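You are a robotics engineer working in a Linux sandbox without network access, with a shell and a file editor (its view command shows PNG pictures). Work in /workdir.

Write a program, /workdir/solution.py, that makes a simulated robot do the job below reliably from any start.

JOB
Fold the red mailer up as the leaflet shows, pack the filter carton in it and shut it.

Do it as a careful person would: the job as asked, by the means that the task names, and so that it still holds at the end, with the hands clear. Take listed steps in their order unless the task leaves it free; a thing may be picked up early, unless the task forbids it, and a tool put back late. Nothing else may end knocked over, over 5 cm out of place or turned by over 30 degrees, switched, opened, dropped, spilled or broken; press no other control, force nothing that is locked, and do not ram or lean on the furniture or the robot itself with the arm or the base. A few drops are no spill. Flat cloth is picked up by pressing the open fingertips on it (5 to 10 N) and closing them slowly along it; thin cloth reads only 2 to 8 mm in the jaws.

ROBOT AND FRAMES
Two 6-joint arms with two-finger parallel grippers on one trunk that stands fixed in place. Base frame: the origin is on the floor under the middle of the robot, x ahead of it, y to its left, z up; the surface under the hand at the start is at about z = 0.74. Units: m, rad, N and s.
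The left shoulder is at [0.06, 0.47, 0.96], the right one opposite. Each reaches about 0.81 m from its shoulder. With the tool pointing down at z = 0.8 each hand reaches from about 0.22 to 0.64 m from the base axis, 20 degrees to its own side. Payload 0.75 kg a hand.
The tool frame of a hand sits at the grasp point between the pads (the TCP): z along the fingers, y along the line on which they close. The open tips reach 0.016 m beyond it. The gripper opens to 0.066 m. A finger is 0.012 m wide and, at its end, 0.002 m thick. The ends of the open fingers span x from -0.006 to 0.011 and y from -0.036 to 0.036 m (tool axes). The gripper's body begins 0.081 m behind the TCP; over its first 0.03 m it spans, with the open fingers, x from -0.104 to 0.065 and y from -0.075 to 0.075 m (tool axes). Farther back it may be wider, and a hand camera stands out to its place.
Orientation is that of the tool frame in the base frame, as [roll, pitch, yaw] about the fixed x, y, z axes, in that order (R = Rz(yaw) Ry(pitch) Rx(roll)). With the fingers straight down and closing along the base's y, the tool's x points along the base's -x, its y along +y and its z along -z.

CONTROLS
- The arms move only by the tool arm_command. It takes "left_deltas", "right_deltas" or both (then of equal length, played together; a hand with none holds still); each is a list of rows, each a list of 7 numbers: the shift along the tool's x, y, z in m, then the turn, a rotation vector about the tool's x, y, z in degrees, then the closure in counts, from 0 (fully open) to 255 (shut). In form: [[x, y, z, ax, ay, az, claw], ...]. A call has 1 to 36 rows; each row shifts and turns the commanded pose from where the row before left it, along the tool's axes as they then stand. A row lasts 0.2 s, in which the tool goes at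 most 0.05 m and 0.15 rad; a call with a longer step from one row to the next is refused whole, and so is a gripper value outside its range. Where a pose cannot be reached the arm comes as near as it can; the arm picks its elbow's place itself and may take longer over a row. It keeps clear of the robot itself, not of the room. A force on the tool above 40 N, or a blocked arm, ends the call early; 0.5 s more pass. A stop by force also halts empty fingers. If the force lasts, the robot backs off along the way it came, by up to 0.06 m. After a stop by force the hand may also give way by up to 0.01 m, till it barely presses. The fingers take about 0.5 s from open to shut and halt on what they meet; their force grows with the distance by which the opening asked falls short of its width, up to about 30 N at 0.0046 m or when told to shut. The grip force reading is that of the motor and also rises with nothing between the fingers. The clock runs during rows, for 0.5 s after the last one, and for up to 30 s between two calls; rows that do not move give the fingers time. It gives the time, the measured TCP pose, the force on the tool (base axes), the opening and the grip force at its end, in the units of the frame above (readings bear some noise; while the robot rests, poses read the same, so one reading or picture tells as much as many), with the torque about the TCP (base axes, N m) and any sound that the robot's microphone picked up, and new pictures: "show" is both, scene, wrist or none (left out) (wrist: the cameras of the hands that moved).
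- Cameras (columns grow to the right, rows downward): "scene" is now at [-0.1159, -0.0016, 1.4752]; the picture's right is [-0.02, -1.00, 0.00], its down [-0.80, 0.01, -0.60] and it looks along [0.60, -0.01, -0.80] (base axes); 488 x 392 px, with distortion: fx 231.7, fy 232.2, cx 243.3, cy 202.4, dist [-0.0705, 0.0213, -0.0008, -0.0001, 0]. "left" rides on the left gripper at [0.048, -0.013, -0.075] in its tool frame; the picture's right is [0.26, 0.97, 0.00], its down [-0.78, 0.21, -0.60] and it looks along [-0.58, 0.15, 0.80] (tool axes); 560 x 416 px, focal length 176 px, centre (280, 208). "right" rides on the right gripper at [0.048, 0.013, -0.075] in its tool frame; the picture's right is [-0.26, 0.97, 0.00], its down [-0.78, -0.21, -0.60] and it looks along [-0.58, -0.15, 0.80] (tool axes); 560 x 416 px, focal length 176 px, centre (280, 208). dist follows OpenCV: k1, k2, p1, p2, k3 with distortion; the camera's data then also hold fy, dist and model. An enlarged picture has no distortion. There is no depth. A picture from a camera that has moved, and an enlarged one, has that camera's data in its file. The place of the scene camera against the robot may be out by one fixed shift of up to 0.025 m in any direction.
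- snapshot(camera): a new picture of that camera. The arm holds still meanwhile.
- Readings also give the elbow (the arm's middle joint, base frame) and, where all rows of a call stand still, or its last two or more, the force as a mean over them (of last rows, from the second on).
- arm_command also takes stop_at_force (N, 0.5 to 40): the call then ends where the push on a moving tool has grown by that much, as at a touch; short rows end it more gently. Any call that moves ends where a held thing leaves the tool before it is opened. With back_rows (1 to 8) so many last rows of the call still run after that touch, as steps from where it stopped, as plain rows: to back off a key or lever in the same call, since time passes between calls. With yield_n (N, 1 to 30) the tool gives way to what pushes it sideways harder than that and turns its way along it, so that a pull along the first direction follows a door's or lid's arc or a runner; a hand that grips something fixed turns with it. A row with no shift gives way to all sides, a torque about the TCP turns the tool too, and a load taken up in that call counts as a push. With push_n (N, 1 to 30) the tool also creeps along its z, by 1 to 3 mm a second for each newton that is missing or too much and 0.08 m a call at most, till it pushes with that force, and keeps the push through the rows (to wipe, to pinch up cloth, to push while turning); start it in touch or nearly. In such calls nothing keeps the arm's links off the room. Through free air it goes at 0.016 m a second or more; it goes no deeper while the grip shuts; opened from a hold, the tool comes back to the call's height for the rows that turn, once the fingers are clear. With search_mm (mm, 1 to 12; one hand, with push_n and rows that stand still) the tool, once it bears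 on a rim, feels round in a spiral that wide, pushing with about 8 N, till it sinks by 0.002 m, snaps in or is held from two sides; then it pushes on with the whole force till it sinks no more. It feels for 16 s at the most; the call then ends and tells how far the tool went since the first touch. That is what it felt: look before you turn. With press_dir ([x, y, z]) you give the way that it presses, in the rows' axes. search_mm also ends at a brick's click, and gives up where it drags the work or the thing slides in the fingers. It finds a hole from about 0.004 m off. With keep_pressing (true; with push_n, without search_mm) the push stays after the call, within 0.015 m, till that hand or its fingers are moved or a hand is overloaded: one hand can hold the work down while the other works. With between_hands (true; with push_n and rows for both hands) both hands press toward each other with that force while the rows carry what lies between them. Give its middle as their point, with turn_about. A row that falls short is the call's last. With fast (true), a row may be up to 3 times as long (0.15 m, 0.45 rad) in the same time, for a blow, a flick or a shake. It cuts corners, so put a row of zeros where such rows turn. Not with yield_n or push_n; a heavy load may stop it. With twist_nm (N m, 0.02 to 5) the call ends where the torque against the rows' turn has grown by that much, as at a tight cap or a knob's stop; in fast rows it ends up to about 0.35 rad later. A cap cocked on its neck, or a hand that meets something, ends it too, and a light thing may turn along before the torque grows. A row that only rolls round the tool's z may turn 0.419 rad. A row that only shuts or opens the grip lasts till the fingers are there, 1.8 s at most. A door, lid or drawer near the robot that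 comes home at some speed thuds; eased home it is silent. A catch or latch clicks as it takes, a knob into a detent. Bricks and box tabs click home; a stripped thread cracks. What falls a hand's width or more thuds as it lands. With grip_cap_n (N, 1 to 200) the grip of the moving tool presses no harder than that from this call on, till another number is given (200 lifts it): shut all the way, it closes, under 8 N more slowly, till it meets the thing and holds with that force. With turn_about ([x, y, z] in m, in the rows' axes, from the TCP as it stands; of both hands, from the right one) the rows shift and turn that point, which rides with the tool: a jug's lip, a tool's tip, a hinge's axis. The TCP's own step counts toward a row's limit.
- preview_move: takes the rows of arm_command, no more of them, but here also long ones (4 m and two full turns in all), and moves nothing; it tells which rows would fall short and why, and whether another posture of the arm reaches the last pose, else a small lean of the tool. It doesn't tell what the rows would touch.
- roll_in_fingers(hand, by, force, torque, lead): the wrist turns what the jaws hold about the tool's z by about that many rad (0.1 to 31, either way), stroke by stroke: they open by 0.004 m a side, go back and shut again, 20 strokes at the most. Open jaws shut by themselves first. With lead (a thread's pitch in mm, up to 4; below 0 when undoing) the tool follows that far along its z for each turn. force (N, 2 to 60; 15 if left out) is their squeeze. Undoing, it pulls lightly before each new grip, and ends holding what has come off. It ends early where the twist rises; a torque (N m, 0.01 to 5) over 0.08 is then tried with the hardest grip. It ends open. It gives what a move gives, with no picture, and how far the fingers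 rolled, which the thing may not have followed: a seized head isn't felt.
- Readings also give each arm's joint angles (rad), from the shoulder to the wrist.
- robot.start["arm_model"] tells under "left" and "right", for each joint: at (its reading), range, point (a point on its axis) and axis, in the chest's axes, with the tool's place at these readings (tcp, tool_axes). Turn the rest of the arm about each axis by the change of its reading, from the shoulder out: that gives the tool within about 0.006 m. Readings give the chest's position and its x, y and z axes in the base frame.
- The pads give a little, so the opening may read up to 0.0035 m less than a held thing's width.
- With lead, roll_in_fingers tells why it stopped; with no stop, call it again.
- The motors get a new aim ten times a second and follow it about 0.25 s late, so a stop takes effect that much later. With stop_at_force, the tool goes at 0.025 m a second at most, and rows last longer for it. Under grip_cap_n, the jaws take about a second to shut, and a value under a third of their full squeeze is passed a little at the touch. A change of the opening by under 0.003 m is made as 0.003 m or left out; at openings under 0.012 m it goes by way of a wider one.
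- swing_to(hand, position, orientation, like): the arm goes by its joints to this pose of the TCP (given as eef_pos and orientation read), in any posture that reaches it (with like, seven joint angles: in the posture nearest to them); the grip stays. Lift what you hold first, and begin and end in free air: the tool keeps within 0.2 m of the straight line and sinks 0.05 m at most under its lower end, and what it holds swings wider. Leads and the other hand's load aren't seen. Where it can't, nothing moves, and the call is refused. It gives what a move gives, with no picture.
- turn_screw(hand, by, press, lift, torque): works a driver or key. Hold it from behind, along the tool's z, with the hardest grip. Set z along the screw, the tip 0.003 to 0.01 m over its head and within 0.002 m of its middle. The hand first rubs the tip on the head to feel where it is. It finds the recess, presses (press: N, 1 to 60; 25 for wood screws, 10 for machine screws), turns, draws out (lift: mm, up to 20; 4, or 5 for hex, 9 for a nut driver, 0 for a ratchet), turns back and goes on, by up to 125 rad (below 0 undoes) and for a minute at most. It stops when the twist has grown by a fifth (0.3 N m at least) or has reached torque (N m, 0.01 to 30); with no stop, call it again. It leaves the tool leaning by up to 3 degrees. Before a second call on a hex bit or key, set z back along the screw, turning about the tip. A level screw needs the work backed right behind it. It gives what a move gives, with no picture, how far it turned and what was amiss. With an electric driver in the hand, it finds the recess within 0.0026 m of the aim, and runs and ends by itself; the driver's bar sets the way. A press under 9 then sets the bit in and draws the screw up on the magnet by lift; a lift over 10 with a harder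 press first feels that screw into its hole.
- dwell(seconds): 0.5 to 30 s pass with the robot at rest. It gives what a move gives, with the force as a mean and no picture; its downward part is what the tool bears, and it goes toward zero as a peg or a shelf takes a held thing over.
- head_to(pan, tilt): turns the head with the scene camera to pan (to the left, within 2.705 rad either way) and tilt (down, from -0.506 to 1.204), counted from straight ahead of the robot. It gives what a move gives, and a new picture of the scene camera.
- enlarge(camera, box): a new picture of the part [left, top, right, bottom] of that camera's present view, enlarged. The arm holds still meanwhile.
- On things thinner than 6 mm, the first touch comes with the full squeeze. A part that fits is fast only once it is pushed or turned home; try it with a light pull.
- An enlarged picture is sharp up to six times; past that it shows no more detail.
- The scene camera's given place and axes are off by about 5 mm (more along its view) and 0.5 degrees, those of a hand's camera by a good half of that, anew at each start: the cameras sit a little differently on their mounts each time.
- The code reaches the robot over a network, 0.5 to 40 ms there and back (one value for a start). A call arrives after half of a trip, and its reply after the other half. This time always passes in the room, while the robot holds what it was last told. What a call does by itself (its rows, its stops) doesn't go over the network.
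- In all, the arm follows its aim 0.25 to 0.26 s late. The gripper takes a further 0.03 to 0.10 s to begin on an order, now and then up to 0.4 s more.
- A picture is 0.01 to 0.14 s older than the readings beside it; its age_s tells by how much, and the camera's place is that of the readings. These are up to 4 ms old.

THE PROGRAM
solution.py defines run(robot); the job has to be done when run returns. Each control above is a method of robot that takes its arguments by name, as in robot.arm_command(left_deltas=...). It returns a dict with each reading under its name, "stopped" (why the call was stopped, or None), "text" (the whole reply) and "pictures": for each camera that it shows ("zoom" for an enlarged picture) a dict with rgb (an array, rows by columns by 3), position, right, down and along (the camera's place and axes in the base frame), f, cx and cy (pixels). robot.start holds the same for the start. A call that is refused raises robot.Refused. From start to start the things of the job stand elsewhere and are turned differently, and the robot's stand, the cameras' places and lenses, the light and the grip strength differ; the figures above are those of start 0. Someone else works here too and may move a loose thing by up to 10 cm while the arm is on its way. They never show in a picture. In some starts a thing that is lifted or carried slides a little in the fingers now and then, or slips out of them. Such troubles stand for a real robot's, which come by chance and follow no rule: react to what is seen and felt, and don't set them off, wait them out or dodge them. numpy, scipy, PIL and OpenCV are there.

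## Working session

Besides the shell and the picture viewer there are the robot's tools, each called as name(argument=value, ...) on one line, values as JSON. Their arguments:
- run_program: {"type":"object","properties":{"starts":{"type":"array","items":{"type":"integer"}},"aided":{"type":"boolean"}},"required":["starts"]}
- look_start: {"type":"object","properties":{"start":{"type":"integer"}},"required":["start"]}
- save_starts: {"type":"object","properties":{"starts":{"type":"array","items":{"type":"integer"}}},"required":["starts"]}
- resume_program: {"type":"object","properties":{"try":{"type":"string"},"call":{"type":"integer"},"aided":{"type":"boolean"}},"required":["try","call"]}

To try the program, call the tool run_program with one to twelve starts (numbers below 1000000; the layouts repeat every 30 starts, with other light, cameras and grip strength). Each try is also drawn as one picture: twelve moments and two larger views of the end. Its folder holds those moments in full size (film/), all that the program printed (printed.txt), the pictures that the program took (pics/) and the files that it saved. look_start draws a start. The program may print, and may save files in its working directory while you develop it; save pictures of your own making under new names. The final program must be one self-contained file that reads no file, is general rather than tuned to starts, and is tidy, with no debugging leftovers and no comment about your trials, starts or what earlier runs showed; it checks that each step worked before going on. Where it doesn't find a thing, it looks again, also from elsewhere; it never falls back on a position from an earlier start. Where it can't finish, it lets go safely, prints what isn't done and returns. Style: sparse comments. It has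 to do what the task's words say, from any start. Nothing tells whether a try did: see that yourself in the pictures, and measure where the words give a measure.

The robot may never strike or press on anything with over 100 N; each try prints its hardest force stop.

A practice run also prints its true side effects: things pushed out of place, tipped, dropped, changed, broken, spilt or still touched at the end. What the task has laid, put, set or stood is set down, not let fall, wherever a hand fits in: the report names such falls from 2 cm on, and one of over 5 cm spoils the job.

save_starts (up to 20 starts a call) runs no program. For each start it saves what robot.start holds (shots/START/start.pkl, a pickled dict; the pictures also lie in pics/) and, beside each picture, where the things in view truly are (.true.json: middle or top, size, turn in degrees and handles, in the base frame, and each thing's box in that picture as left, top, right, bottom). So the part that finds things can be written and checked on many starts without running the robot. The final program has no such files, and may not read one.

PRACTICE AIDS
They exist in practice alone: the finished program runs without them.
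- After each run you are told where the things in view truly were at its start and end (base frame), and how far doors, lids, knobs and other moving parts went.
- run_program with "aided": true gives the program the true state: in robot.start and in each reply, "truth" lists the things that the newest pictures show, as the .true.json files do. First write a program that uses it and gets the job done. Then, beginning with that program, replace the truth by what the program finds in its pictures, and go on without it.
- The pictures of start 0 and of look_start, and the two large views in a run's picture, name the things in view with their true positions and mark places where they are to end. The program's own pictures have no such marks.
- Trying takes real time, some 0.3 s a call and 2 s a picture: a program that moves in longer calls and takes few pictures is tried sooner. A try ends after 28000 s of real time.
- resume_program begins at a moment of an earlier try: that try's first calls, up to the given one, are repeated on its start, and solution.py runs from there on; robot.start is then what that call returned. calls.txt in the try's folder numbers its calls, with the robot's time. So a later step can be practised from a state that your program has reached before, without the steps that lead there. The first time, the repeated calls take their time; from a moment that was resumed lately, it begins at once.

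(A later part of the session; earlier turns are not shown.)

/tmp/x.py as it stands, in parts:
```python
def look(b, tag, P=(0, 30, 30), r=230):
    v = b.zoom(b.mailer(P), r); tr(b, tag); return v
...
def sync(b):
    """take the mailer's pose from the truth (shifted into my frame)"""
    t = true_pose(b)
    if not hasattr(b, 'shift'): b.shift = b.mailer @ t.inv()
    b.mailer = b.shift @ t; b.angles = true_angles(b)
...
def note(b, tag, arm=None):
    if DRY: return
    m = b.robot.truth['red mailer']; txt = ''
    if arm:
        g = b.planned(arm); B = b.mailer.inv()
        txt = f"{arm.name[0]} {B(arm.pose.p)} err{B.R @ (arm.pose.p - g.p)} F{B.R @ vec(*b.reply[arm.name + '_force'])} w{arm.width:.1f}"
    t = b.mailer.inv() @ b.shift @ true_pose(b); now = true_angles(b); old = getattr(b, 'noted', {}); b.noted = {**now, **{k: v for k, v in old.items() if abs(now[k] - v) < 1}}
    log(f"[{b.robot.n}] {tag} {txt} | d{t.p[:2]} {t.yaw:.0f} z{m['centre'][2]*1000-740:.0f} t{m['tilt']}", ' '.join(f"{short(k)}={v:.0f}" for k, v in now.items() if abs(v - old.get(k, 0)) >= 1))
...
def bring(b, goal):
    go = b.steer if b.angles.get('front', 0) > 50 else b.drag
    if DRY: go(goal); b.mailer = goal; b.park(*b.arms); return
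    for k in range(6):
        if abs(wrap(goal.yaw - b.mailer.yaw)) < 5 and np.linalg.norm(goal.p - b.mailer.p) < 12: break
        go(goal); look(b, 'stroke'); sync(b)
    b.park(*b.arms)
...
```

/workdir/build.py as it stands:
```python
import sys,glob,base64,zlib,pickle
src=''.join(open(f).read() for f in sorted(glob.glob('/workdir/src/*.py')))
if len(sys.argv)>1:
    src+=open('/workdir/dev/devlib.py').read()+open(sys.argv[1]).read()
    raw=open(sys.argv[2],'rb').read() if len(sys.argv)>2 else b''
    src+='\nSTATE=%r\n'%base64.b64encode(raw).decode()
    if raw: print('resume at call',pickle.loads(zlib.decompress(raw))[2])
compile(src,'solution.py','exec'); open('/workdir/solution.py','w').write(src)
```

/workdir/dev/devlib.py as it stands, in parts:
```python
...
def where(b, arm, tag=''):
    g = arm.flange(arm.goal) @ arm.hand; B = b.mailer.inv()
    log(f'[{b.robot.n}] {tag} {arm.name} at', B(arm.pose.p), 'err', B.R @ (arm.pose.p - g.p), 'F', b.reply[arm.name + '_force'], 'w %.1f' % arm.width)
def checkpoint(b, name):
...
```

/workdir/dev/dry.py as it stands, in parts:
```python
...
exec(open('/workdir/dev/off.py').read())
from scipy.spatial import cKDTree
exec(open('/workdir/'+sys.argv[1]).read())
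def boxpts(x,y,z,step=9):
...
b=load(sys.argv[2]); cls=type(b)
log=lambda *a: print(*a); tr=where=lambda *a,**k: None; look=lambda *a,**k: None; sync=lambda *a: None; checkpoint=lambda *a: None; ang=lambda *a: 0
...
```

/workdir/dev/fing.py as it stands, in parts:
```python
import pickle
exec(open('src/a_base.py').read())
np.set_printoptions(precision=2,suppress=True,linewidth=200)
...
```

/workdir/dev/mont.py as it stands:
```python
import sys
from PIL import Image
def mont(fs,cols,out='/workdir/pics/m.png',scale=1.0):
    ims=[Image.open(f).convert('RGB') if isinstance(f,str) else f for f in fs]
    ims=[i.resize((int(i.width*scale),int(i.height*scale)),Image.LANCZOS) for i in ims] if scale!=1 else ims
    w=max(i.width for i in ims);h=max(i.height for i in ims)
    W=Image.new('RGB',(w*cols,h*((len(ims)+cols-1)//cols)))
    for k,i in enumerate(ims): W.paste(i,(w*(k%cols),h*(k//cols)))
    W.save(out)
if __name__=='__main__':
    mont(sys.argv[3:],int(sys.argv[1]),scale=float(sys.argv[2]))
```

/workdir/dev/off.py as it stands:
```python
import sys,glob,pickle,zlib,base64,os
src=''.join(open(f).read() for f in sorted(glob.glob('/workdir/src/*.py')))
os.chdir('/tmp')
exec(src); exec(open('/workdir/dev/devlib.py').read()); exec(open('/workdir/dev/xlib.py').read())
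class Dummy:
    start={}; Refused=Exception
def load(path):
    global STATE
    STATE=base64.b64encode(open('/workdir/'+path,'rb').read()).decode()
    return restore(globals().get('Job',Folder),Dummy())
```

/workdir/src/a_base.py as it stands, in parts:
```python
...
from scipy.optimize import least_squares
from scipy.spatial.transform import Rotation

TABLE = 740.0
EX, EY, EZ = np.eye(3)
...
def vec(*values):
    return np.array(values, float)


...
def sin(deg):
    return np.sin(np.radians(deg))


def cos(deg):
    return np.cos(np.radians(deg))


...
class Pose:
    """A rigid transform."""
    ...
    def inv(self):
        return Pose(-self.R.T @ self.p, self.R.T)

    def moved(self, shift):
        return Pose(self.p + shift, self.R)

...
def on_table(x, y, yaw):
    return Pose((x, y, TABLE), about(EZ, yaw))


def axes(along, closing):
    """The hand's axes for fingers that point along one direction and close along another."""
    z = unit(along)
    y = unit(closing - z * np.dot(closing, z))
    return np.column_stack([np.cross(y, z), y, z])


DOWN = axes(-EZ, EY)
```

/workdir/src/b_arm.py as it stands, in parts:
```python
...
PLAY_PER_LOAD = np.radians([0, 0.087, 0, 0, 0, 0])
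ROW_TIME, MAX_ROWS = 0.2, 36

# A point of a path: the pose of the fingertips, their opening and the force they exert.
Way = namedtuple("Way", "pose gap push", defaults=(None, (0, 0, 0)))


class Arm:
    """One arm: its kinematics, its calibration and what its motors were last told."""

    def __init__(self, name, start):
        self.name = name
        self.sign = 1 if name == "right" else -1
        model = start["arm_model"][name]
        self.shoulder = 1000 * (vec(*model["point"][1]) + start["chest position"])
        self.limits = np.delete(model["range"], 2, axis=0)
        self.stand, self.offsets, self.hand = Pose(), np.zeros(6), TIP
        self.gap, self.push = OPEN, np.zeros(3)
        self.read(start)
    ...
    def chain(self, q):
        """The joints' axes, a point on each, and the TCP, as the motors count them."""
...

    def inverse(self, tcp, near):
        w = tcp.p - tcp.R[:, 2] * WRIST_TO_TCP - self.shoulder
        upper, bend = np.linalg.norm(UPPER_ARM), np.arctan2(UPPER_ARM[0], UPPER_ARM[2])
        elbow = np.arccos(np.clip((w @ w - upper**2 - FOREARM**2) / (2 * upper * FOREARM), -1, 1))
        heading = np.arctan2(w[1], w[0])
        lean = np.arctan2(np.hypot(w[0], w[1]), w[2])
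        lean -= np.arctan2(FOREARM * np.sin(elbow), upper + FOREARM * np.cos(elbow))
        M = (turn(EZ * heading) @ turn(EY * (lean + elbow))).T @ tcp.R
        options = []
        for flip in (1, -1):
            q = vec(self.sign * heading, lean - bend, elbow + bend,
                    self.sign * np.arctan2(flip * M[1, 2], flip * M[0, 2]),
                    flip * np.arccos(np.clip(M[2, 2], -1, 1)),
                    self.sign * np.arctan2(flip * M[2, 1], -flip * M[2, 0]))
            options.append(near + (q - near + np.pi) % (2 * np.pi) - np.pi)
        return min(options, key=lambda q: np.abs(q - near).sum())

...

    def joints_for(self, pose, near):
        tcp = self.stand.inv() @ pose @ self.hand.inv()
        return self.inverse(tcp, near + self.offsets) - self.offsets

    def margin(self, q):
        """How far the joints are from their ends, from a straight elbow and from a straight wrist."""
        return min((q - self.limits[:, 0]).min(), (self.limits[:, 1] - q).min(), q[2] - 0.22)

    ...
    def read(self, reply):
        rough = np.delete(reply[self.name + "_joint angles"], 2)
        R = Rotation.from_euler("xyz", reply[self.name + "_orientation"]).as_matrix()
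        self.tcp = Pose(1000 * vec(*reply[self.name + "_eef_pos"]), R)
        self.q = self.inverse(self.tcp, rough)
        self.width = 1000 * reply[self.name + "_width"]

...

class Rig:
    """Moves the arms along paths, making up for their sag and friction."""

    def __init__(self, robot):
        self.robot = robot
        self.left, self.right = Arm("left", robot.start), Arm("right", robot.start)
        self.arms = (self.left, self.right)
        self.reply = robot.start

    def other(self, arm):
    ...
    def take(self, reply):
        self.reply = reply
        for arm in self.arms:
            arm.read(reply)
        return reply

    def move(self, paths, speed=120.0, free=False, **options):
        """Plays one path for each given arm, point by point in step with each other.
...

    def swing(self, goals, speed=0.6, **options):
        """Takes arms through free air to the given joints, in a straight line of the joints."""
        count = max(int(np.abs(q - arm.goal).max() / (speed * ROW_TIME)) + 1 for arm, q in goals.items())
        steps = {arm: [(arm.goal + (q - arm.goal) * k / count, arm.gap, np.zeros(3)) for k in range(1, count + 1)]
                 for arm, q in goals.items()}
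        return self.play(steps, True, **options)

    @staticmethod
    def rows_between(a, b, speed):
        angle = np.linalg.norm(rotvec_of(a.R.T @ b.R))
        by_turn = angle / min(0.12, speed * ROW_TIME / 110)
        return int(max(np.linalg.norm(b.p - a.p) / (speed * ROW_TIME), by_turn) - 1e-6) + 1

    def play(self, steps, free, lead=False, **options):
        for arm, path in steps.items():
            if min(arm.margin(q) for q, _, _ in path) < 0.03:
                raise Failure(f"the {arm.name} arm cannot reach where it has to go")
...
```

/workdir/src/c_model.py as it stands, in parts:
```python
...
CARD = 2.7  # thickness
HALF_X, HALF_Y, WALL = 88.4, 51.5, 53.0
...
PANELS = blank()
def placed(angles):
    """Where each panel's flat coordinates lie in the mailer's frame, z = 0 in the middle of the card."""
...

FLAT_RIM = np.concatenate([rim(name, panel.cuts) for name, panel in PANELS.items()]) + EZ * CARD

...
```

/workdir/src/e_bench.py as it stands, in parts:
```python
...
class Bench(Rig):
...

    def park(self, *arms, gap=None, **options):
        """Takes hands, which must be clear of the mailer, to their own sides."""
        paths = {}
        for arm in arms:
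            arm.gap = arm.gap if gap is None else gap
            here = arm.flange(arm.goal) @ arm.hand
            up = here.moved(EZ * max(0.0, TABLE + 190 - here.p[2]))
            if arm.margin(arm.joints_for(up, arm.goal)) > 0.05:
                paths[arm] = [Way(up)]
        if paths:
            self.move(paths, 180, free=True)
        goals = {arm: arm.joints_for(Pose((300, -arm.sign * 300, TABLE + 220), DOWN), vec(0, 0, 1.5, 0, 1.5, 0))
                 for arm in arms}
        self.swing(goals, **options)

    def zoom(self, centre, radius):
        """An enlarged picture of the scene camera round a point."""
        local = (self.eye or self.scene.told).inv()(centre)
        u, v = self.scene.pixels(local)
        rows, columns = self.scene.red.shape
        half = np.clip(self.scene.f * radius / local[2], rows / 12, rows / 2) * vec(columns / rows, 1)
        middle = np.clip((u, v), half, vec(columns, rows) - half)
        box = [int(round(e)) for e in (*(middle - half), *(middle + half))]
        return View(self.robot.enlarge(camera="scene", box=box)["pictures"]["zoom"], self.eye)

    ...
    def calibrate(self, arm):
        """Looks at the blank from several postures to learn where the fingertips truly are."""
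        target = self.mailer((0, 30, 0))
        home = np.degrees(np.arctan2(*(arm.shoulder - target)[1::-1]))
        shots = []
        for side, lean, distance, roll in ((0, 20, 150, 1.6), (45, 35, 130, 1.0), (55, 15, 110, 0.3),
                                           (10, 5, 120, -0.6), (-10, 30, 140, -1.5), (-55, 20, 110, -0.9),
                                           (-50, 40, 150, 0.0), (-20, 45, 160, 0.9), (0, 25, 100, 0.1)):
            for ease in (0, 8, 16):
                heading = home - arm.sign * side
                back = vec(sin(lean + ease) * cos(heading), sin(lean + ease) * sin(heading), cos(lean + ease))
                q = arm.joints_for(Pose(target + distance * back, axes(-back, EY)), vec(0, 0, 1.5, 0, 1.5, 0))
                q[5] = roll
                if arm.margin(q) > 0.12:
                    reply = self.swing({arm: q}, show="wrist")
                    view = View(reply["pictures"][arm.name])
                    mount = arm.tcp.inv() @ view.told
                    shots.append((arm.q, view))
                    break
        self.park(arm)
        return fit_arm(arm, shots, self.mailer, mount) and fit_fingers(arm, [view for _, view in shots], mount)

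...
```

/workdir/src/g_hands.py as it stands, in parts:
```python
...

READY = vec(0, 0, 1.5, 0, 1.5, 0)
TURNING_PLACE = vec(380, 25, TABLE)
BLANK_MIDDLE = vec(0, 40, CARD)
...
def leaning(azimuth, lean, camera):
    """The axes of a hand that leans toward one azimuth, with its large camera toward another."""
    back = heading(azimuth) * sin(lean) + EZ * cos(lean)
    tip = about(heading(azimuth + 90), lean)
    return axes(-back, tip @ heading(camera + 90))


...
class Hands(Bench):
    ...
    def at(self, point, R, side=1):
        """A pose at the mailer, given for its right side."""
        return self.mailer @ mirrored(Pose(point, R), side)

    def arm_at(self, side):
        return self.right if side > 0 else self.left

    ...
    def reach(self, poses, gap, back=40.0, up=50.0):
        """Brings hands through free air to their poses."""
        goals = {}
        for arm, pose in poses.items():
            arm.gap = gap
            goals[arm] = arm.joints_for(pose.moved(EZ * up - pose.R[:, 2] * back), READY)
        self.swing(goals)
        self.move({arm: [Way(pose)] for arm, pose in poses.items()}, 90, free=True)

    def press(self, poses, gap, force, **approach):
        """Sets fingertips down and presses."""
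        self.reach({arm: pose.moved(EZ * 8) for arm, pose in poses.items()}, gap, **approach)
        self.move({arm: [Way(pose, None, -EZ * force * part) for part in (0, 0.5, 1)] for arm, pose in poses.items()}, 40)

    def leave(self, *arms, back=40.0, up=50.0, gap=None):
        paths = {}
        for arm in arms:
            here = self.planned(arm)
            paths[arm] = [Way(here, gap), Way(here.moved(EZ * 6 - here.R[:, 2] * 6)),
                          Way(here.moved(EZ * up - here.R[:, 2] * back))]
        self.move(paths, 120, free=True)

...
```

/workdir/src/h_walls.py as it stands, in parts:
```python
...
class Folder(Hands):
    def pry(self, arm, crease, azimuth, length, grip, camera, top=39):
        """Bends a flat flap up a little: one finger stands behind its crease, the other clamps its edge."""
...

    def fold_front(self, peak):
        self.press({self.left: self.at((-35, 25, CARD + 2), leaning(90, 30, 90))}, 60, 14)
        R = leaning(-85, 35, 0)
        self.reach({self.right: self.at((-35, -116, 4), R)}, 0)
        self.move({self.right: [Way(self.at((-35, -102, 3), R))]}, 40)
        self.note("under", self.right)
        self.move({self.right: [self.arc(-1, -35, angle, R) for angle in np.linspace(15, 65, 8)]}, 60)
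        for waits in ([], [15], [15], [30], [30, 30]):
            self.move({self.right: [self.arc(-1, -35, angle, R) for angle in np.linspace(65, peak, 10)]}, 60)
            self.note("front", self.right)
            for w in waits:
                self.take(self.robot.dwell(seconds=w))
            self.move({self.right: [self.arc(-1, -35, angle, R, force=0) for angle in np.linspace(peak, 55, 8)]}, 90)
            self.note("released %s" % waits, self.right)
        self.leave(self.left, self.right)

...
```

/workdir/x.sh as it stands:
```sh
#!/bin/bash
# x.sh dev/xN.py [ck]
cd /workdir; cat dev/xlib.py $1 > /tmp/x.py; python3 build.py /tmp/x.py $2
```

```bash
cd /workdir
python3 - <<'E'
s=open('src/h_walls.py').read()
a=s.index("    def fold_front")
s=s[:a]+'''    def set_crease(self, arm, arc, start, peak, wait=8):
        """Folds a flap past its place, waits for the crease to take, and lets it spring back."""
        self.move({arm: [arc(angle) for angle in np.linspace(start, peak - 12, 16)]}, 60)
        self.move({arm: [arc(angle) for angle in np.linspace(peak - 9, peak, 4)]}, 30)
        self.note("peak", arm)
        self.take(self.robot.dwell(seconds=wait))
        self.note("dwelt", arm)
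        self.move({arm: [Way(arc(angle).pose) for angle in np.linspace(peak, 70, 8)]}, 90)
        self.note("released", arm)

    def fold_front(self, peak):
        self.press({self.left: self.at((-35, 25, CARD + 2), leaning(90, 30, 90))}, 60, 14)
        R = leaning(-85, 35, 0)
        self.reach({self.right: self.at((-35, -116, 4), R)}, 0)
        self.move({self.right: [Way(self.at((-35, -102, 3), R))]}, 40)
        self.set_crease(self.right, lambda angle: self.arc(-1, -35, angle, R), 15, peak)
        self.leave(self.left, self.right)

    def fold_back(self, peak):
        self.press({self.right: self.at((131, -15, CARD + 1), leaning(-12, 36, -90))}, 0, 16)

        def way(x, y, z, lean):
            return Way(self.at((x, y, z), leaning(90, lean, 0)))

        self.reach({self.left: way(-20, 262, 5, 45).pose}, 0)
        self.move({self.left: [way(-20, 246, 3, 45)]}, 40)
        self.move({self.left: [way(-20, 240, 28, 55), way(-20, 222, 40, 63), way(-15, 190, 48, 66), way(-10, 160, 58, 72),
                               way(0, 130, 68, 78), way(10, 100, 68, 78), way(20, 80, 62, 72)]}, 60)

        def arc(angle):
            return self.arc(1, 30, angle, leaning(90, np.interp(angle, (70, 150), (68, 48)), 0), 64)

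        self.set_crease(self.left, arc, 80, peak, 5)
        self.leave(self.left, self.right, back=70, up=20)

    def hold_floor(self, side):
        """The hand of one side presses the floor down."""
        self.press({self.arm_at(side): self.at((50, -15, CARD + 2), leaning(-10, 25, -100), side)}, 50, 12)

    def fold_ear(self, side, end, peak, radius=34.0, height=24.0):
        """Sweeps the front (-1) or the back ear (1) of one side in."""
        arm = self.arm_at(side)
        wall = self.angles["front" if end < 0 else "back"]
        hinge = vec(85, end * (HALF_Y + height * cos(wall)), height)

        def arc(angle, radius=radius, force=0.02):
            azimuth = np.interp(angle, (0, 140), (20, -30) if end > 0 else (-20, 0))
            along, normal = vec(cos(angle), -end * sin(angle), 0), vec(sin(angle), end * cos(angle), 0)
            R = leaning(azimuth, 48, azimuth - 90)
            tip = hinge + along * radius + normal * (CARD / 2 + 5 * abs(R[:, 0] @ normal) + 1.5 * abs(R[:, 1] @ normal))
            return Way(self.at(tip, R, side), 0, self.at(normal, R, side).p * 0)

        self.reach({arm: arc(-20).pose}, 0, back=50, up=10)
        self.note("at ear", arm)
        self.set_crease(arm, arc, -10, peak)
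        self.leave(arm, back=50, up=10)
'''
open('src/h_walls.py','w').write(s)
E
cat > dev/x2.py <<'E'
def experiment(b):
    L, R = b.left, b.right
    bring(b, on_table(372, -50, 0))
    log(b.pry(R, (-45, -51.5), -90, 53, 19, 0)); b.park(R); look(b, 'pried'); sync(b); b.angles['front'] = 14
    b.fold_front(141); b.park(R); look(b, 'front done'); sync(b); b.angles['front'] = 84
    log(b.pry(L, (-20, 204.3), 90, 46.5, 18, 0)); b.park(L); look(b, 'pried'); sync(b)
    bring(b, on_table(345, -35, -32)); checkpoint(b, 'front')
    b.fold_back(146); b.angles['back'] = 82; b.park(L, R); look(b, 'back done'); sync(b); checkpoint(b, 'back')
    bring(b, on_table(385, 20, -90)); checkpoint(b, 'C')
E
cat > dev/x3.py <<'E'
def experiment(b):
    L, R = b.left, b.right
    for side in (1, -1):
        b.hold_floor(-side); b.note('holds', b.arm_at(-side))
        for end in (-1, 1):
            b.fold_ear(side, end, 140); b.angles[('front ear' if end < 0 else 'back ear'), side] = 85
        b.leave(b.arm_at(-side))
    b.park(L, R); look(b, 'ears'); sync(b); checkpoint(b, 'ears')
E
python3 dev/dry.py dev/x3.py runs/027_start19/ck_C.pkl 2>&1 | cut -c1-200; ./x.sh dev/x2.py runs/021_start19/ck_flat.pkl
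```

```text
press/reach            n=26 hh=297 | l m=0.39 dq=0.12 z=155 x=999 body=44tuck fing=44front q=[ 0.4  0.5 -2.5]
press/reach            n=5 hh=300 | l m=0.21 dq=0.05 z=69 x=327 body=29lid fing=-1floor q=[ 0.6  0.4 -2.7]
hold_floor/press       n=3 hh=322 | l m=0.19 dq=0.03 z=61 x=325 body=27Lfear fing=-1floor q=[ 0.6  0.3 -2.7]
fold_ear/reach         n=16 hh=181 | r m=-0.12!! dq=0.11 z=77 x=999 body=108Rinner fing=42Rfear q=[-0.7 -0.5 -1.2]
fold_ear/reach         n=4 hh=148 | r m=0.32 dq=0.05 z=33 x=237 body=56Rinner fing=9Rfear q=[-0.6 -0.5 -1.4]
fold_ear/set_crease    n=16 hh=92 | r m=0.35 dq=0.08 z=33 x=243 body=29Rinner fing=-1Rfear q=[-1.5 -0.6 -0.8]
fold_ear/set_crease    n=4 hh=87 | r m=0.41 dq=0.01 z=33 x=329 body=29Rinner fing=5Rfear q=[-1.5 -0.6 -0.7]
fold_ear/set_crease    n=8 hh=87 | r m=0.36 dq=0.06 z=33 x=309 body=29Rinner fing=5Rfear q=[-1.2 -0.5 -1. ]
fold_ear/leave         n=4 hh=123 | r m=0.36 dq=0.07 z=33 x=309 body=35Rinner fing=9Rfear q=[-1.4 -0.5 -0.8]
fold_ear/reach         n=30 hh=158 | r m=-0.13!! dq=0.12 z=61 x=451 body=55Rwing fing=38Rwing q=[0.9 1.2 2.7]
fold_ear/reach         n=4 hh=161 | r m=0.30 dq=0.03 z=33 x=451 body=20Rwing fing=2Rbear q=[1.  1.1 2.6]
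fold_ear/set_crease    n=16 hh=96 | r m=0.17 dq=0.14 z=33 x=325 body=13Rwing fing=-1Rbear q=[2.2 0.3 2.2]
fold_ear/set_crease    n=4 hh=92 | r m=0.12 dq=0.06 z=33 x=321 body=12Rwing fing=2Rfear q=[2.4 0.3 2.1]
fold_ear/set_crease    n=8 hh=92 | r m=0.12 dq=0.18 z=33 x=321 body=12Rwing fing=2Rfear q=[1.5 0.6 2.5]
fold_ear/leave         n=4 hh=129 | r m=0.46 dq=0.06 z=33 x=372 body=26Rwing fing=20Router q=[1.4 0.7 2.5]
experiment/leave       n=6 hh=167 | l m=0.19 dq=0.05 z=61 x=325 body=27Lfear fing=-1floor q=[ 0.4  0.5 -2.5]
press/reach            n=41 hh=68 | r m=0.51 dq=0.12 z=70 x=363 body=22tuck fing=27Rfear q=[ 0.3  0.7 -2.4]
press/reach            n=5 hh=61 | r m=0.36 dq=0.04 z=69 x=329 body=29lid fing=-1Rfear q=[ 0.4  0.5 -2.5]
hold_floor/press       n=3 hh=62 | r m=0.34 dq=0.02 z=61 x=328 body=23Rbear fing=-1Rfear q=[ 0.4  0.5 -2.5]
fold_ear/reach         n=10 hh=94 | l m=-0.11!! dq=0.11 z=77 x=999 body=49Lwing fing=30Lfear q=[-0.7 -0.6 -1.4]
fold_ear/reach         n=4 hh=148 | l m=0.47 dq=0.06 z=33 x=232 body=57Linner fing=9Lfear q=[-0.5 -0.7 -1.5]
fold_ear/set_crease    n=16 hh=92 | l m=0.47 dq=0.07 z=33 x=238 body=30Linner fing=-1Lfear q=[-1.3 -0.6 -1. ]
fold_ear/set_crease    n=4 hh=87 | l m=0.49 dq=0.01 z=33 x=324 body=30Linner fing=5Lfear q=[-1.4 -0.6 -1. ]
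fold_ear/set_crease    n=8 hh=87 | l m=0.47 dq=0.05 z=33 x=304 body=30Linner fing=5Lfear q=[-1.1 -0.6 -1.2]
fold_ear/leave         n=4 hh=123 | l m=0.47 dq=0.09 z=33 x=304 body=36Linner fing=9Lfear q=[-1.3 -0.6 -1. ]
fold_ear/reach         n=30 hh=161 | l m=-0.14!! dq=0.12 z=60 x=408 body=48Lwing fing=38Linner q=[0.9 1.1 2.5]
fold_ear/reach         n=4 hh=161 | l m=0.41 dq=0.03 z=33 x=448 body=20Lwing fing=2Lbear q=[1.  1.  2.5]
fold_ear/set_crease    n=16 hh=96 | l m=0.25 dq=0.13 z=33 x=322 body=13Lwing fing=-1Lbear q=[2.4 0.4 1.9]
fold_ear/set_crease    n=4 hh=92 | l m=0.22 dq=0.05 z=33 x=317 body=12Lwing fing=2Lfear q=[2.6 0.4 1.9]
fold_ear/set_crease    n=8 hh=92 | l m=0.22 dq=0.15 z=33 x=317 body=12Lwing fing=2Lfear q=[1.7 0.6 2.2]
fold_ear/leave         n=4 hh=129 | l m=0.47 dq=0.07 z=33 x=367 body=26Lwing fing=20Louter q=[1.5 0.7 2.3]
experiment/leave       n=6 hh=167 | r m=0.34 dq=0.05 z=61 x=328 body=23Rbear fing=-1Rfear q=[ 0.3  0.6 -2.4]
experiment/park        n=4 hh=182 | l m=0.15 dq=0.14 z=107 x=999 body=76Lwing fing=46Lwing q=[1.1 0.8 2.9] | r m=0.56 dq=0.07 z=172 x=999 body=46tuck fing=51Rfear q=[ 0.2  0.9 -2.3]
experiment/park        n=24 hh=192 | l m=0.25 dq=0.10 z=201 x=999 body=137tuck fing=86Lwing q=[-0.   1.2  0.6] | r m=0.77 dq=0.12 z=249 x=999 body=98tuck fing=85tuck q=[-0.   1.3  0.6]
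resume at call 75
```

resume_program(try="021_start19", call=75, aided=true)

```text
start 19: the program ran to its end; ended at 279 s after 73 calls; force stops 0; side effects: none; picture: runs/028_start19/film.png
truly, at the start (base frame, m): red mailer middle [0.371, -0.014, 0.741], turned -3.0 degrees; filter carton middle [0.377, -0.326, 0.754], turned 134.0 degrees; red mailer inside top [0.372, -0.01, 0.743], turned -3.0 degrees; red mailer back wall middle [0.375, 0.065, 0.741], turned to -0.0 degrees (shut 90.0, open 0.0); red mailer lid middle [0.379, 0.141, 0.741], turned to -0.0 degrees (shut 90.0, open 0.0); red mailer left back ear middle [0.268, 0.068, 0.741], turned to 0.0 degrees (shut 90.0, open 0.0); red mailer left lid wing middle [0.283, 0.146, 0.741], turned to 0.0 degrees (shut 90.0, open 0.0); red mailer left outer wall middle [0.257, -0.008, 0.741], turned to -0.0 degrees (shut 90.0, open 0.0); red mailer right back ear middle [0.482, 0.058, 0.741], turned to 0.0 degrees (shut 90.0, open 0.0); red mailer right lid wing middle [0.475, 0.137, 0.741], turned to 0.0 degrees (shut 90.0, open 0.0); red mailer tuck flap middle [0.383, 0.213, 0.741], turned to -0.0 degrees (shut 90.0, open 0.0); red mailer left wall top middle [0.227, -0.006, 0.741], turned to -0.0 degrees (shut 90.0, open 0.0); red mailer right outer wall middle [0.486, -0.019, 0.741], turned to -0.0 degrees (shut 90.0, open 0.0); red mailer front wall middle [0.368, -0.091, 0.741], turned to 0.0 degrees (shut 90.0, open 0.0); red mailer left inner wall middle [0.198, -0.005, 0.741], turned to -0.0 degrees (shut 90.0, open 0.0); red mailer left front ear middle [0.26, -0.085, 0.741], turned to -0.0 degrees (shut 90.0, open 0.0)
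truly, at the end (base frame, m): red mailer middle [0.377, 0.025, 0.741], turned -89.0 degrees; filter carton middle [0.377, -0.326, 0.754], turned 134.0 degrees; red mailer inside top [0.381, 0.025, 0.743], turned -89.0 degrees; hair towel middle [0.376, 0.426, 0.763], its own corners [[0.356, 0.417, 0.745], [0.482, 0.329, 0.748], [0.467, 0.51, 0.745], [0.265, 0.562, 0.745]], 33% lying open; red mailer left inner wall middle [0.373, 0.199, 0.742], turned to -0.0 degrees (shut 90.0, open 0.0); red mailer left front ear middle [0.32, 0.131, 0.766], turned to -2.9 degrees (shut 90.0, open 0.0); red mailer left lid wing middle [0.449, 0.122, 0.843], turned to 0.6 degrees (shut 90.0, open 0.0); red mailer left wall top middle [0.374, 0.17, 0.742], turned to -0.0 degrees (shut 90.0, open 0.0); red mailer right inner wall middle [0.381, -0.149, 0.742], turned to -0.0 degrees (shut 90.0, open 0.0); red mailer right front ear middle [0.325, -0.084, 0.766], turned to -2.9 degrees (shut 90.0, open 0.0); red mailer right lid wing middle [0.453, -0.07, 0.843], turned to 0.5 degrees (shut 90.0, open 0.0); red mailer left outer wall middle [0.375, 0.14, 0.742], turned to 0.2 degrees (shut 90.0, open 0.0); red mailer right wall top middle [0.381, -0.12, 0.742], turned to 1.2 degrees (shut 90.0, open 0.0); red mailer left back ear middle [0.432, 0.133, 0.766], turned to -0.8 degrees (shut 90.0, open 0.0); red mailer right outer wall middle [0.38, -0.09, 0.742], turned to 0.2 degrees (shut 90.0, open 0.0); red mailer right back ear middle [0.437, -0.081, 0.766], turned to -0.8 degrees (shut 90.0, open 0.0)
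truly, parts that move: red mailer back wall turns from 90 (shut) to 0 (open) degrees: -0 at the start, -0.1 to 140.5 on the way, 77.1 at the end; red mailer lid turns from 90 (shut) to 0 (open) degrees: -0 at the start, -0.1 to 4.8 on the way, 1.1 at the end; red mailer left back ear turns from 90 (shut) to 0 (open) degrees: 0 at the start, -9.1 to 0.6 on the way, -0.8 at the end; red mailer left lid wing turns from 90 (shut) to 0 (open) degrees: 0 at the start, 0 to 0.6 on the way, 0.6 at the end; red mailer left outer wall turns from 90 (shut) to 0 (open) degrees: -0 at the start, -0 to 0.6 on the way, 0.2 at the end; red mailer right back ear turns from 90 (shut) to 0 (open) degrees: 0 at the start, -9.1 to 0.5 on the way, -0.8 at the end; red mailer right lid wing turns from 90 (shut) to 0 (open) degrees: 0 at the start, 0 to 0.5 on the way, 0.5 at the end; red mailer tuck flap turns from 90 (shut) to 0 (open) degrees: -0 at the start, -0 to 37.6 on the way, 15.3 at the end
```

```bash
cd /workdir && cat $(ls -d runs/* | tail -1)/log.txt
```

```text
[81] stroke | box [369. -37. 742.] -4.0 0  
[87] clamped r [-43.9 -75.9   1.7] err[ 1.1 -3.4 -0.6] F[-2.7 -7.9 20.6] w58.8 | d[ 0.1 -1. ] -0 z1 t0 
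[88] pried r [-44.5 -72.8  18.2] err[ 0.5 -1.2 -2.2] F[ -2.7 -12.7  21.1] w50.1 | d[-0.1  1. ] -0 z1 t0 front=36
True
[93] pried | box [370. -34. 741.] -4.0 0  front=13
[101] peak r [-35.  -19.8  31. ] err[ 0.1 -1.4  0.6] F[ -3.8 -11.2   8.2] w0.0 | d[0. 0.] -0 z1 t0 front=140 Lfear=-9 Rfear=-9
[102] dwelt r [-34.6 -18.3  29.4] err[ 0.4  0.1 -1. ] F[ -2.5 -10.4   6.7] w0.0 | d[0. 0.] -0 z1 t0 front=142 Lfear=-16 Rfear=-16
[103] released r [-35.8 -70.3  42.6] err[-0.8  0.6 -0.1] F[ 2.4  3.7 -3.7] w0.0 | d[0. 0.] -0 z1 t0 front=84 Lfear=-3 Rfear=-3
[107] front done | box [370. -34. 742.] -4.0 0  front=84 Lfear=-3 Rfear=-3
[111] clamped l [-20.8 222.9   1.9] err[-0.8  0.8 -0.2] F[-1.8  2.  19.1] w51.8 | d[ 0.1 -2. ] -0 z2 t0 
[112] pried l [-20.5 221.1  16.9] err[-0.5 -0.6 -1.6] F[-1.4  8.3 19.7] w44.0 | d[ 0.1 -2. ] -0 z2 t0 tuck=38
True
[117] pried | box [371. -38. 742.] -4.0 0  front=84 tuck=14 Lfear=-3 Rfear=-3
[120] gripped r [ 38.4 -54.9  32.9] err[-1.6  0.3 -2.2] F[1.5 1.6 0.9] w16.2 | d[ 0. -0.] -0 z2 t0 tuck=14
[121] steered r [-22.1 -56.9  33. ] err[ 0.2  1.  -2.2] F[ 3.8  5.4 -0.8] w2.2 | d[-31.7   8.8] -27 z2 t0 front=86
[123] stroke | box [340. -27. 742.] -31.0 0  front=84 tuck=14? Lfear=-3 Rfear=-3
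== checkpoint front at call 125, t=225.7
[134] peak l [33.   0.7 45. ] err[3.  2.9 5.2] F[-8.1  6.3  6.3] w0.0 | d[ 0.7 -3.1] 1 z2 t0 front=84 back=138 lid=4 tuck=15 Lbear=-3 Rbear=-4 Rtop=1
[135] dwelt l [33.1 -0.8 43.2] err[3.1 1.3 3.4] F[-5.3  5.   4.7] w0.0 | d[ 0.7 -3.1] 1 z2 t0 back=140 Lbear=-9 Rbear=-9
[136] released l [30.7 76.  61.3] err[0.7 0.6 2.1] F[-6.2 -0.5  2.5] w0.0 | d[ 0.7 -3.1] 1 z2 t0 back=80 lid=1 Lbear=-1 Rbear=-1
[140] back done | box [339. -30. 742.] -29.0 0  front=84 back=80? lid=1 tuck=15 Lfear=-3 Rfear=-3 Rtop=1
== checkpoint back at call 140, t=264.6
[143] gripped r [ 38.5 -55.2  33. ] err[-1.5 -0.  -2.2] F[-0.2  1.4  2.1] w28.0 | d[0. 0.] -0 z2 t0 
[144] steered r [-22.2   7.7  35.1] err[-0.2 -1.5 -0. ] F[ 0.2 -7.1  1.1] w2.5 | d[ 6.6 66.5] -60 z2 t0 front=86 back=77
[146] stroke | box [377.  25. 741.] -89.0 0  front=84 back=77 lid=1 tuck=15 Lfear=-3 Rfear=-3 Rtop=1
== checkpoint C at call 148, t=279.0
done: calls 148 real 188
```

```bash
cd /workdir && python3 - <<'E'
import json,glob,collections
import numpy as np
D=collections.defaultdict(list)
for s in range(30):
    f=glob.glob(f'shots/{s}/**/*scene*.true.json',recursive=True)[0]
    t=json.load(open(f))
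    if isinstance(t,dict): t=t.get('things',t)
    for o in t:
        if o['name'].startswith('red mailer'): continue
        D[o['name']].append((s,o))
for k,v in D.items():
    print(k,len(v),{a:b for a,b in v[0][1].items() if a not in('name','box')})
E
```

```text
filter carton 30 {'centre': [0.503, -0.26, 0.754], 'size': [0.05, 0.1, 0.028], 'yaw': -161.0, 'tilt': 0, 'foot_top_z': [0.74, 0.768]}
```

```bash
cd /workdir && ls shots/3 shots/3/pics; python3 dev/mont.py 5 0.62 $(for s in 0 2 3 5 6 7 8 10 12 14 16 17 18 21 23 24 26 27 28 29; do ls shots/$s/pics/*scene.png; done)
```

```text
shots/3:
pics
start.pkl

shots/3/pics:
000_left.json
000_left.png
000_left.true.json
000_right.json
000_right.png
000_right.true.json
000_scene.json
000_scene.png
000_scene.true.json
```

View /workdir/pics/m.png

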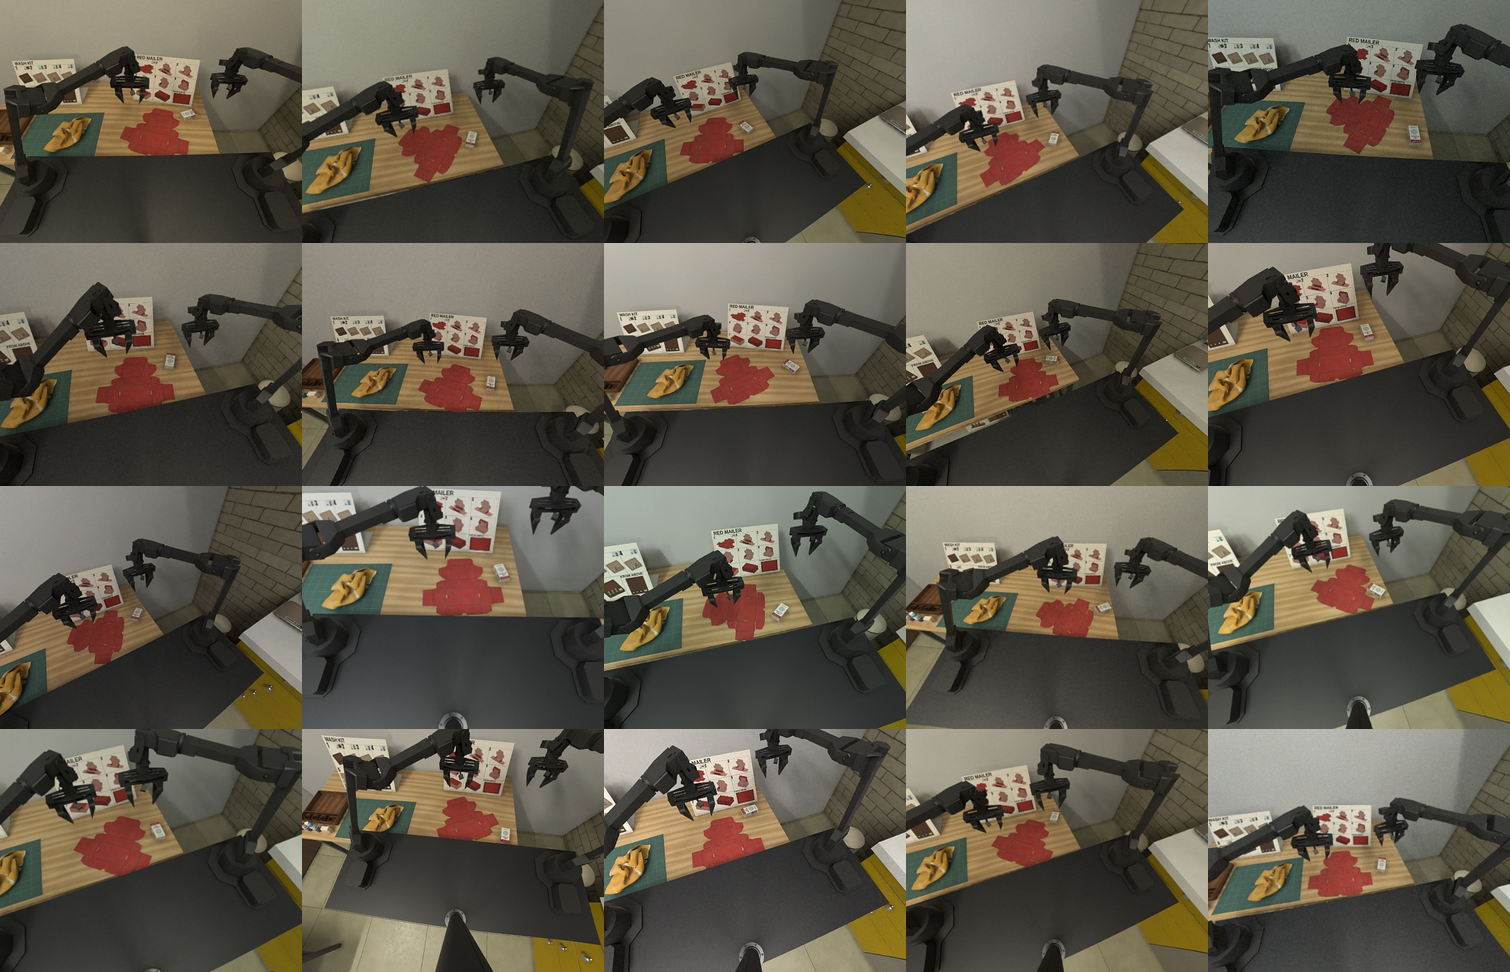

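```bash
cd /workdir && python3 - <<'E'
s=open('src/a_base.py').read()
s=s.replace("from scipy.spatial.transform import Rotation","from scipy.spatial import cKDTree\nfrom scipy.spatial.transform import Rotation")
open('src/a_base.py','w').write(s)

s=open('src/b_arm.py').read()
s=s.replace("    def inverse(self, tcp, near):","    def inverse(self, tcp, near, flips=(1, -1)):").replace("for flip in (1, -1):","for flip in flips:")
s=s.replace('''    def joints_for(self, pose, near):
        tcp = self.stand.inv() @ pose @ self.hand.inv()
        return self.inverse(tcp, near + self.offsets) - self.offsets
''','''    def joints_for(self, pose, near=READY):
        tcp = self.stand.inv() @ pose @ self.hand.inv()
        return self.inverse(tcp, near + self.offsets, (1,)) - self.offsets

    def hull(self, q, gap):
        """Points on the fingers, and points on the rest of the hand and on the forearm."""
        _, points, tcp = self.chain(q + self.offsets)
        hand = self.stand @ tcp @ self.hand
        forearm = np.linspace(points[3], points[2], 12)[:, None] + 25 * np.r_[np.eye(3), -np.eye(3)]
        fingers = np.concatenate([(FINGER + EY * gap / 2) * (1, s, 1) for s in (-1, 1)])
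        return hand(fingers), np.concatenate([hand(PALM), self.stand(forearm.reshape(-1, 3))])
''')
s=s.replace('''ROW_TIME, MAX_ROWS = 0.2, 36
''','''ROW_TIME, MAX_ROWS = 0.2, 36
READY = vec(0, 0, 1.5, 0, 1.5, 0)


def block(*spans, step=12.0):
    """Points on the faces of a box."""
    ticks = [np.linspace(a, b, max(2, int((b - a) / step) + 2)) for a, b in spans]
    grid = np.stack(np.meshgrid(*ticks), -1).reshape(-1, 3)
    return grid[np.any((grid == grid.min(0)) | (grid == grid.max(0)), axis=1)]


# The hand's shape, counted from the fingertips.
PALM = np.concatenate([block((-29, 22), (-75, 75), (-127, -97)), block((-108, -29), (-21, 21), (-156, -97)),
                       block((27, 62), (-25, 25), (-116, -81)), block((-29, 22), (-30, 30), (-230, -127), step=20)])
FINGER = np.array([(x, y, -back) for back, e in ((b, min(b, 70)) for b in range(0, 98, 6))
                   for x in np.linspace(-4.8 - 0.31 * e, 4.9 + 0.2 * e, 3) for y in (0, 2 + 0.4 * e)])
''')
s=s.replace('''        """How far the joints are from their ends, from a straight elbow and from a straight wrist."""''','''        """How far the joints are from their ends and from a straight elbow."""''')
a=s.index("    def swing(self"); b=s.index("    @staticmethod\n    def rows_between")
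s=s[:a]+'''    def swing(self, arm, route, speed=0.7, **options):
        """Takes an arm through free air from one set of joints to the next."""
        joints = between([arm.goal, *route], speed * ROW_TIME)
        return self.play({arm: [(q, arm.gap, np.zeros(3)) for q in joints]}, True, **options)

'''+s[b:]
s=s.replace('''class Rig:
''','''def between(route, step):
    return [a + (b - a) * k / count for a, b in zip(route, route[1:])
            for count in [int(np.abs(b - a).max() / step) + 1] for k in range(1, count + 1)]


class Rig:
''')
open('src/b_arm.py','w').write(s)

s=open('src/c_model.py').read()
s=s.replace('''FLAT_RIM =''','''def face(name, spacing):
    """Points all over a panel."""
    corners = np.float32(PANELS[name].corners)
    grid = block(*zip(corners.min(0), corners.max(0)), (0, 0), step=spacing)
    inside = [cv2.pointPolygonTest(corners, (x, y), True) > -0.1 for x, y, _ in grid]
    return np.concatenate([np.unique(grid[inside], axis=0), np.c_[corners, np.zeros(len(corners))]])


FACES = {name: face(name, 6.0) for name in PANELS}
FLAT_RIM =''')
open('src/c_model.py','w').write(s)

s=open('src/e_bench.py').read()
a=s.index("    def park("); b=s.index("    def zoom(")
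s=s[:a]+'''    def clearance(self, arm):
        """A function that tells how far the arm at some joints is from the mailer, the other arm and the bench."""
        other = self.other(arm)
        things = list(other.hull(other.goal, other.gap))
        if self.mailer is not None:
            things += [(self.mailer @ frame)(FACES[name]) for name, frame in placed(self.angles).items()]
        tree = cKDTree(np.concatenate(things))

        def measure(q):
            points = np.concatenate(arm.hull(q, arm.gap))
            beside = (points[:, 0] < 235) | (np.abs(points[:, 1]) > 200)
            height = points[:, 2] - TABLE - np.where(beside, 35, 0) - np.where(points[:, 0] > 590, 200, 0)
            return min(tree.query(points, distance_upper_bound=40)[0].min(), height.min(), 1000 * arm.margin(q) - 30)

        return measure

    def travel(self, arm, goal, **options):
        """Takes an arm to the given joints, lifting it and turning it aside as far as that is needed."""
        measure = self.clearance(arm)
        enough = min(25.0, measure(arm.goal), measure(goal)) - 3
        best = (-np.inf, None)
        for aside, lift in sorted(np.ndindex(5, 4), key=sum):
            detour = 0.14 * vec(-aside, -lift, 0, 0, 0, 0)
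            route = [arm.goal + detour, goal + detour, goal] if detour.any() else [goal]
            best = max(best, (min(map(measure, between([arm.goal, *route], 0.06))), route), key=lambda b: b[0])
            if best[0] >= enough:
                break
        return self.swing(arm, best[1], **options)

    def park(self, *arms, gap=None):
        for arm in arms:
            arm.gap = arm.gap if gap is None else gap
            self.travel(arm, arm.joints_for(Pose((300, -arm.sign * 300, TABLE + 200), DOWN)))

'''+s[b:]
s=s.replace("axes(-back, EY)), vec(0, 0, 1.5, 0, 1.5, 0))","axes(-back, EY)))").replace('self.swing({arm: q}, show="wrist")','self.travel(arm, q, show="wrist")')
open('src/e_bench.py','w').write(s)

s=open('src/g_hands.py').read()
s=s.replace("READY = vec(0, 0, 1.5, 0, 1.5, 0)\n","")
s=s.replace('''        goals = {}
        for arm, pose in poses.items():
            arm.gap = gap
            goals[arm] = arm.joints_for(pose.moved(EZ * up - pose.R[:, 2] * back), READY)
        self.swing(goals)
''','''        for arm, pose in poses.items():
            arm.gap = gap
            self.travel(arm, arm.joints_for(pose.moved(EZ * up - pose.R[:, 2] * back)))
''')
open('src/g_hands.py','w').write(s)
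E
cat > dev/search.py <<'E'
# offline: rate(b, arm, poses, angles_list, gap, skip) -> clearances of a path
import sys
exec(open('/workdir/dev/off.py').read())
FINE={n:face(n,3.0) for n in PANELS}
_T={}
def tree(b,angles,skip=()):
    key=(tuple(sorted(map(str,angles.items()))),str(skip),tuple(b.mailer.p),b.mailer.yaw)
    if key not in _T: _T[key]=cKDTree(np.concatenate([(b.mailer@f)(FINE[n]) for n,f in placed(angles).items() if n not in skip]))
    return _T[key]
def rate(b,arm,poses,angles,gap=0,skip=(),others=None):
    q=READY; r=dict(body=99,fing=99,z=999,x=999,m=9,q5=9,hh=99); gaps=np.broadcast_to(gap,len(poses))
    ot=cKDTree(others) if others is not None else None
    for P,A,g in zip(poses,angles if isinstance(angles,list) else [angles]*len(poses),gaps):
        q=arm.joints_for(P,q); f,h=arm.hull(q,g)
        r['body']=min(r['body'],tree(b,A).query(h,distance_upper_bound=60)[0].min()-1.4)
        r['fing']=min(r['fing'],tree(b,A,skip).query(f,distance_upper_bound=60)[0].min()-1.4)
        r['z']=min(r['z'],h[:,2].min()-TABLE); a=np.r_[f,h]; low=a[a[:,2]<TABLE+60]
        if len(low): r['x']=min(r['x'],low[:,0].min())
        r['m']=min(r['m'],arm.margin(q)); r['q5']=min(r['q5'],q[4])
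        if ot: r['hh']=min(r['hh'],ot.query(a,distance_upper_bound=99)[0].min())
    r['q']=np.round(q[3:],1); return r
def show(r): return ' '.join(f"{k}={v:.2f}" if k in('m','q5') else f"{k}={v}" if k=='q' else f"{k}={v:.0f}" for k,v in r.items())
def score(r,zmin=25): return min(r['body']/15,r['fing']/6,(r['z']-zmin+15)/15,r['m']/.2,(r['q5']-.15)/.3,(r['x']-220)/20,r['hh']/20)
E
cat > /tmp/s1.py <<'E'
exec(open('/workdir/dev/search.py').read())
import itertools
b=load('runs/028_start19/ck_C.pkl')
for cx in (385,405):
  b.mailer=on_table(cx,10,-90)
  for end in (-1,1):
    name='front ear' if end<0 else 'back ear'; res=[]
    es=[-20,30,70,110,140]
    for az0,az1,lean,cam in itertools.product((0,15,30),(-30,-15,0,15),(40,48,56),(-90,-120,-150,180)):
        worst=None
        for side in (1,-1):
            A=[{'front':85,'back':85,'tuck':15,(name,side):e,**({('front ear',side):85} if end>0 else {})} for e in es]; P=[]
            for e in es:
                az=np.interp(e,(0,140),(az0,az1)); R=leaning(az,lean,az+cam)
                along, normal = vec(cos(e), -end * sin(e), 0), vec(sin(e), end * cos(e), 0)
                P.append(b.at(vec(85,end*54,26)+along*33+normal*6,R,side))
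            r=rate(b,b.arm_at(side),P,A,0,((name,side),))
            if worst is None or score(r,30)<score(worst,30): worst=r
        res.append((score(worst,30),az0,az1,lean,cam,show(worst)))
    for r in sorted(res,reverse=True)[:4]: print(cx,name,'%.2f'%r[0],*r[1:])
E
time python3 /tmp/s1.py
```

```text
385 front ear 1.17 0 0 48 -90 body=18 fing=11 z=35 x=285 m=0.62 q5=0.59 hh=99 q=[1.7 0.6 2.2]
385 front ear 1.06 0 0 40 -90 body=18 fing=11 z=52 x=285 m=0.50 q5=0.47 hh=99 q=[1.4 0.5 2.6]
385 front ear 1.02 15 0 40 -90 body=15 fing=11 z=52 x=303 m=0.50 q5=0.47 hh=99 q=[1.4 0.5 2.6]
385 front ear 1.01 15 0 48 -90 body=15 fing=11 z=35 x=304 m=0.56 q5=0.59 hh=99 q=[1.6 0.6 2.4]
385 back ear 0.43 30 -15 48 180 body=6 fing=10 z=34 x=356 m=0.33 q5=0.46 hh=99 q=[ 1.9  0.5 -2.4]
385 back ear 0.43 15 -15 48 180 body=6 fing=10 z=34 x=356 m=0.43 q5=0.46 hh=99 q=[ 1.9  0.5 -2.4]
385 back ear 0.43 0 -15 48 180 body=6 fing=10 z=34 x=355 m=0.52 q5=0.46 hh=99 q=[ 1.9  0.5 -2.4]
385 back ear 0.39 30 -30 48 180 body=14 fing=2 z=34 x=328 m=0.27 q5=0.35 hh=99 q=[ 2.5  0.3 -2.8]
405 front ear 1.17 0 0 48 -90 body=18 fing=11 z=35 x=305 m=0.59 q5=0.60 hh=99 q=[1.6 0.6 2.3]
405 front ear 1.15 0 0 40 -90 body=18 fing=11 z=52 x=305 m=0.43 q5=0.49 hh=99 q=[1.3 0.5 2.6]
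405 front ear 1.02 15 0 40 -90 body=15 fing=11 z=52 x=323 m=0.25 q5=0.53 hh=99 q=[1.2 0.5 2.8]
405 front ear 1.01 15 0 48 -90 body=15 fing=11 z=35 x=324 m=0.53 q5=0.61 hh=99 q=[1.5 0.6 2.5]
405 back ear 0.43 30 -15 48 180 body=6 fing=10 z=34 x=376 m=0.27 q5=0.47 hh=99 q=[ 1.8  0.5 -2.3]
405 back ear 0.43 15 -15 48 180 body=6 fing=10 z=34 x=376 m=0.39 q5=0.47 hh=99 q=[ 1.8  0.5 -2.3]
405 back ear 0.43 0 -15 48 180 body=6 fing=10 z=34 x=375 m=0.48 q5=0.47 hh=99 q=[ 1.8  0.5 -2.3]
405 back ear 0.39 30 -30 48 180 body=14 fing=2 z=34 x=348 m=0.18 q5=0.28 hh=99 q=[ 2.2  0.3 -2.5]
real	0m13.413s
user	0m12.622s
sys	0m0.253s
```

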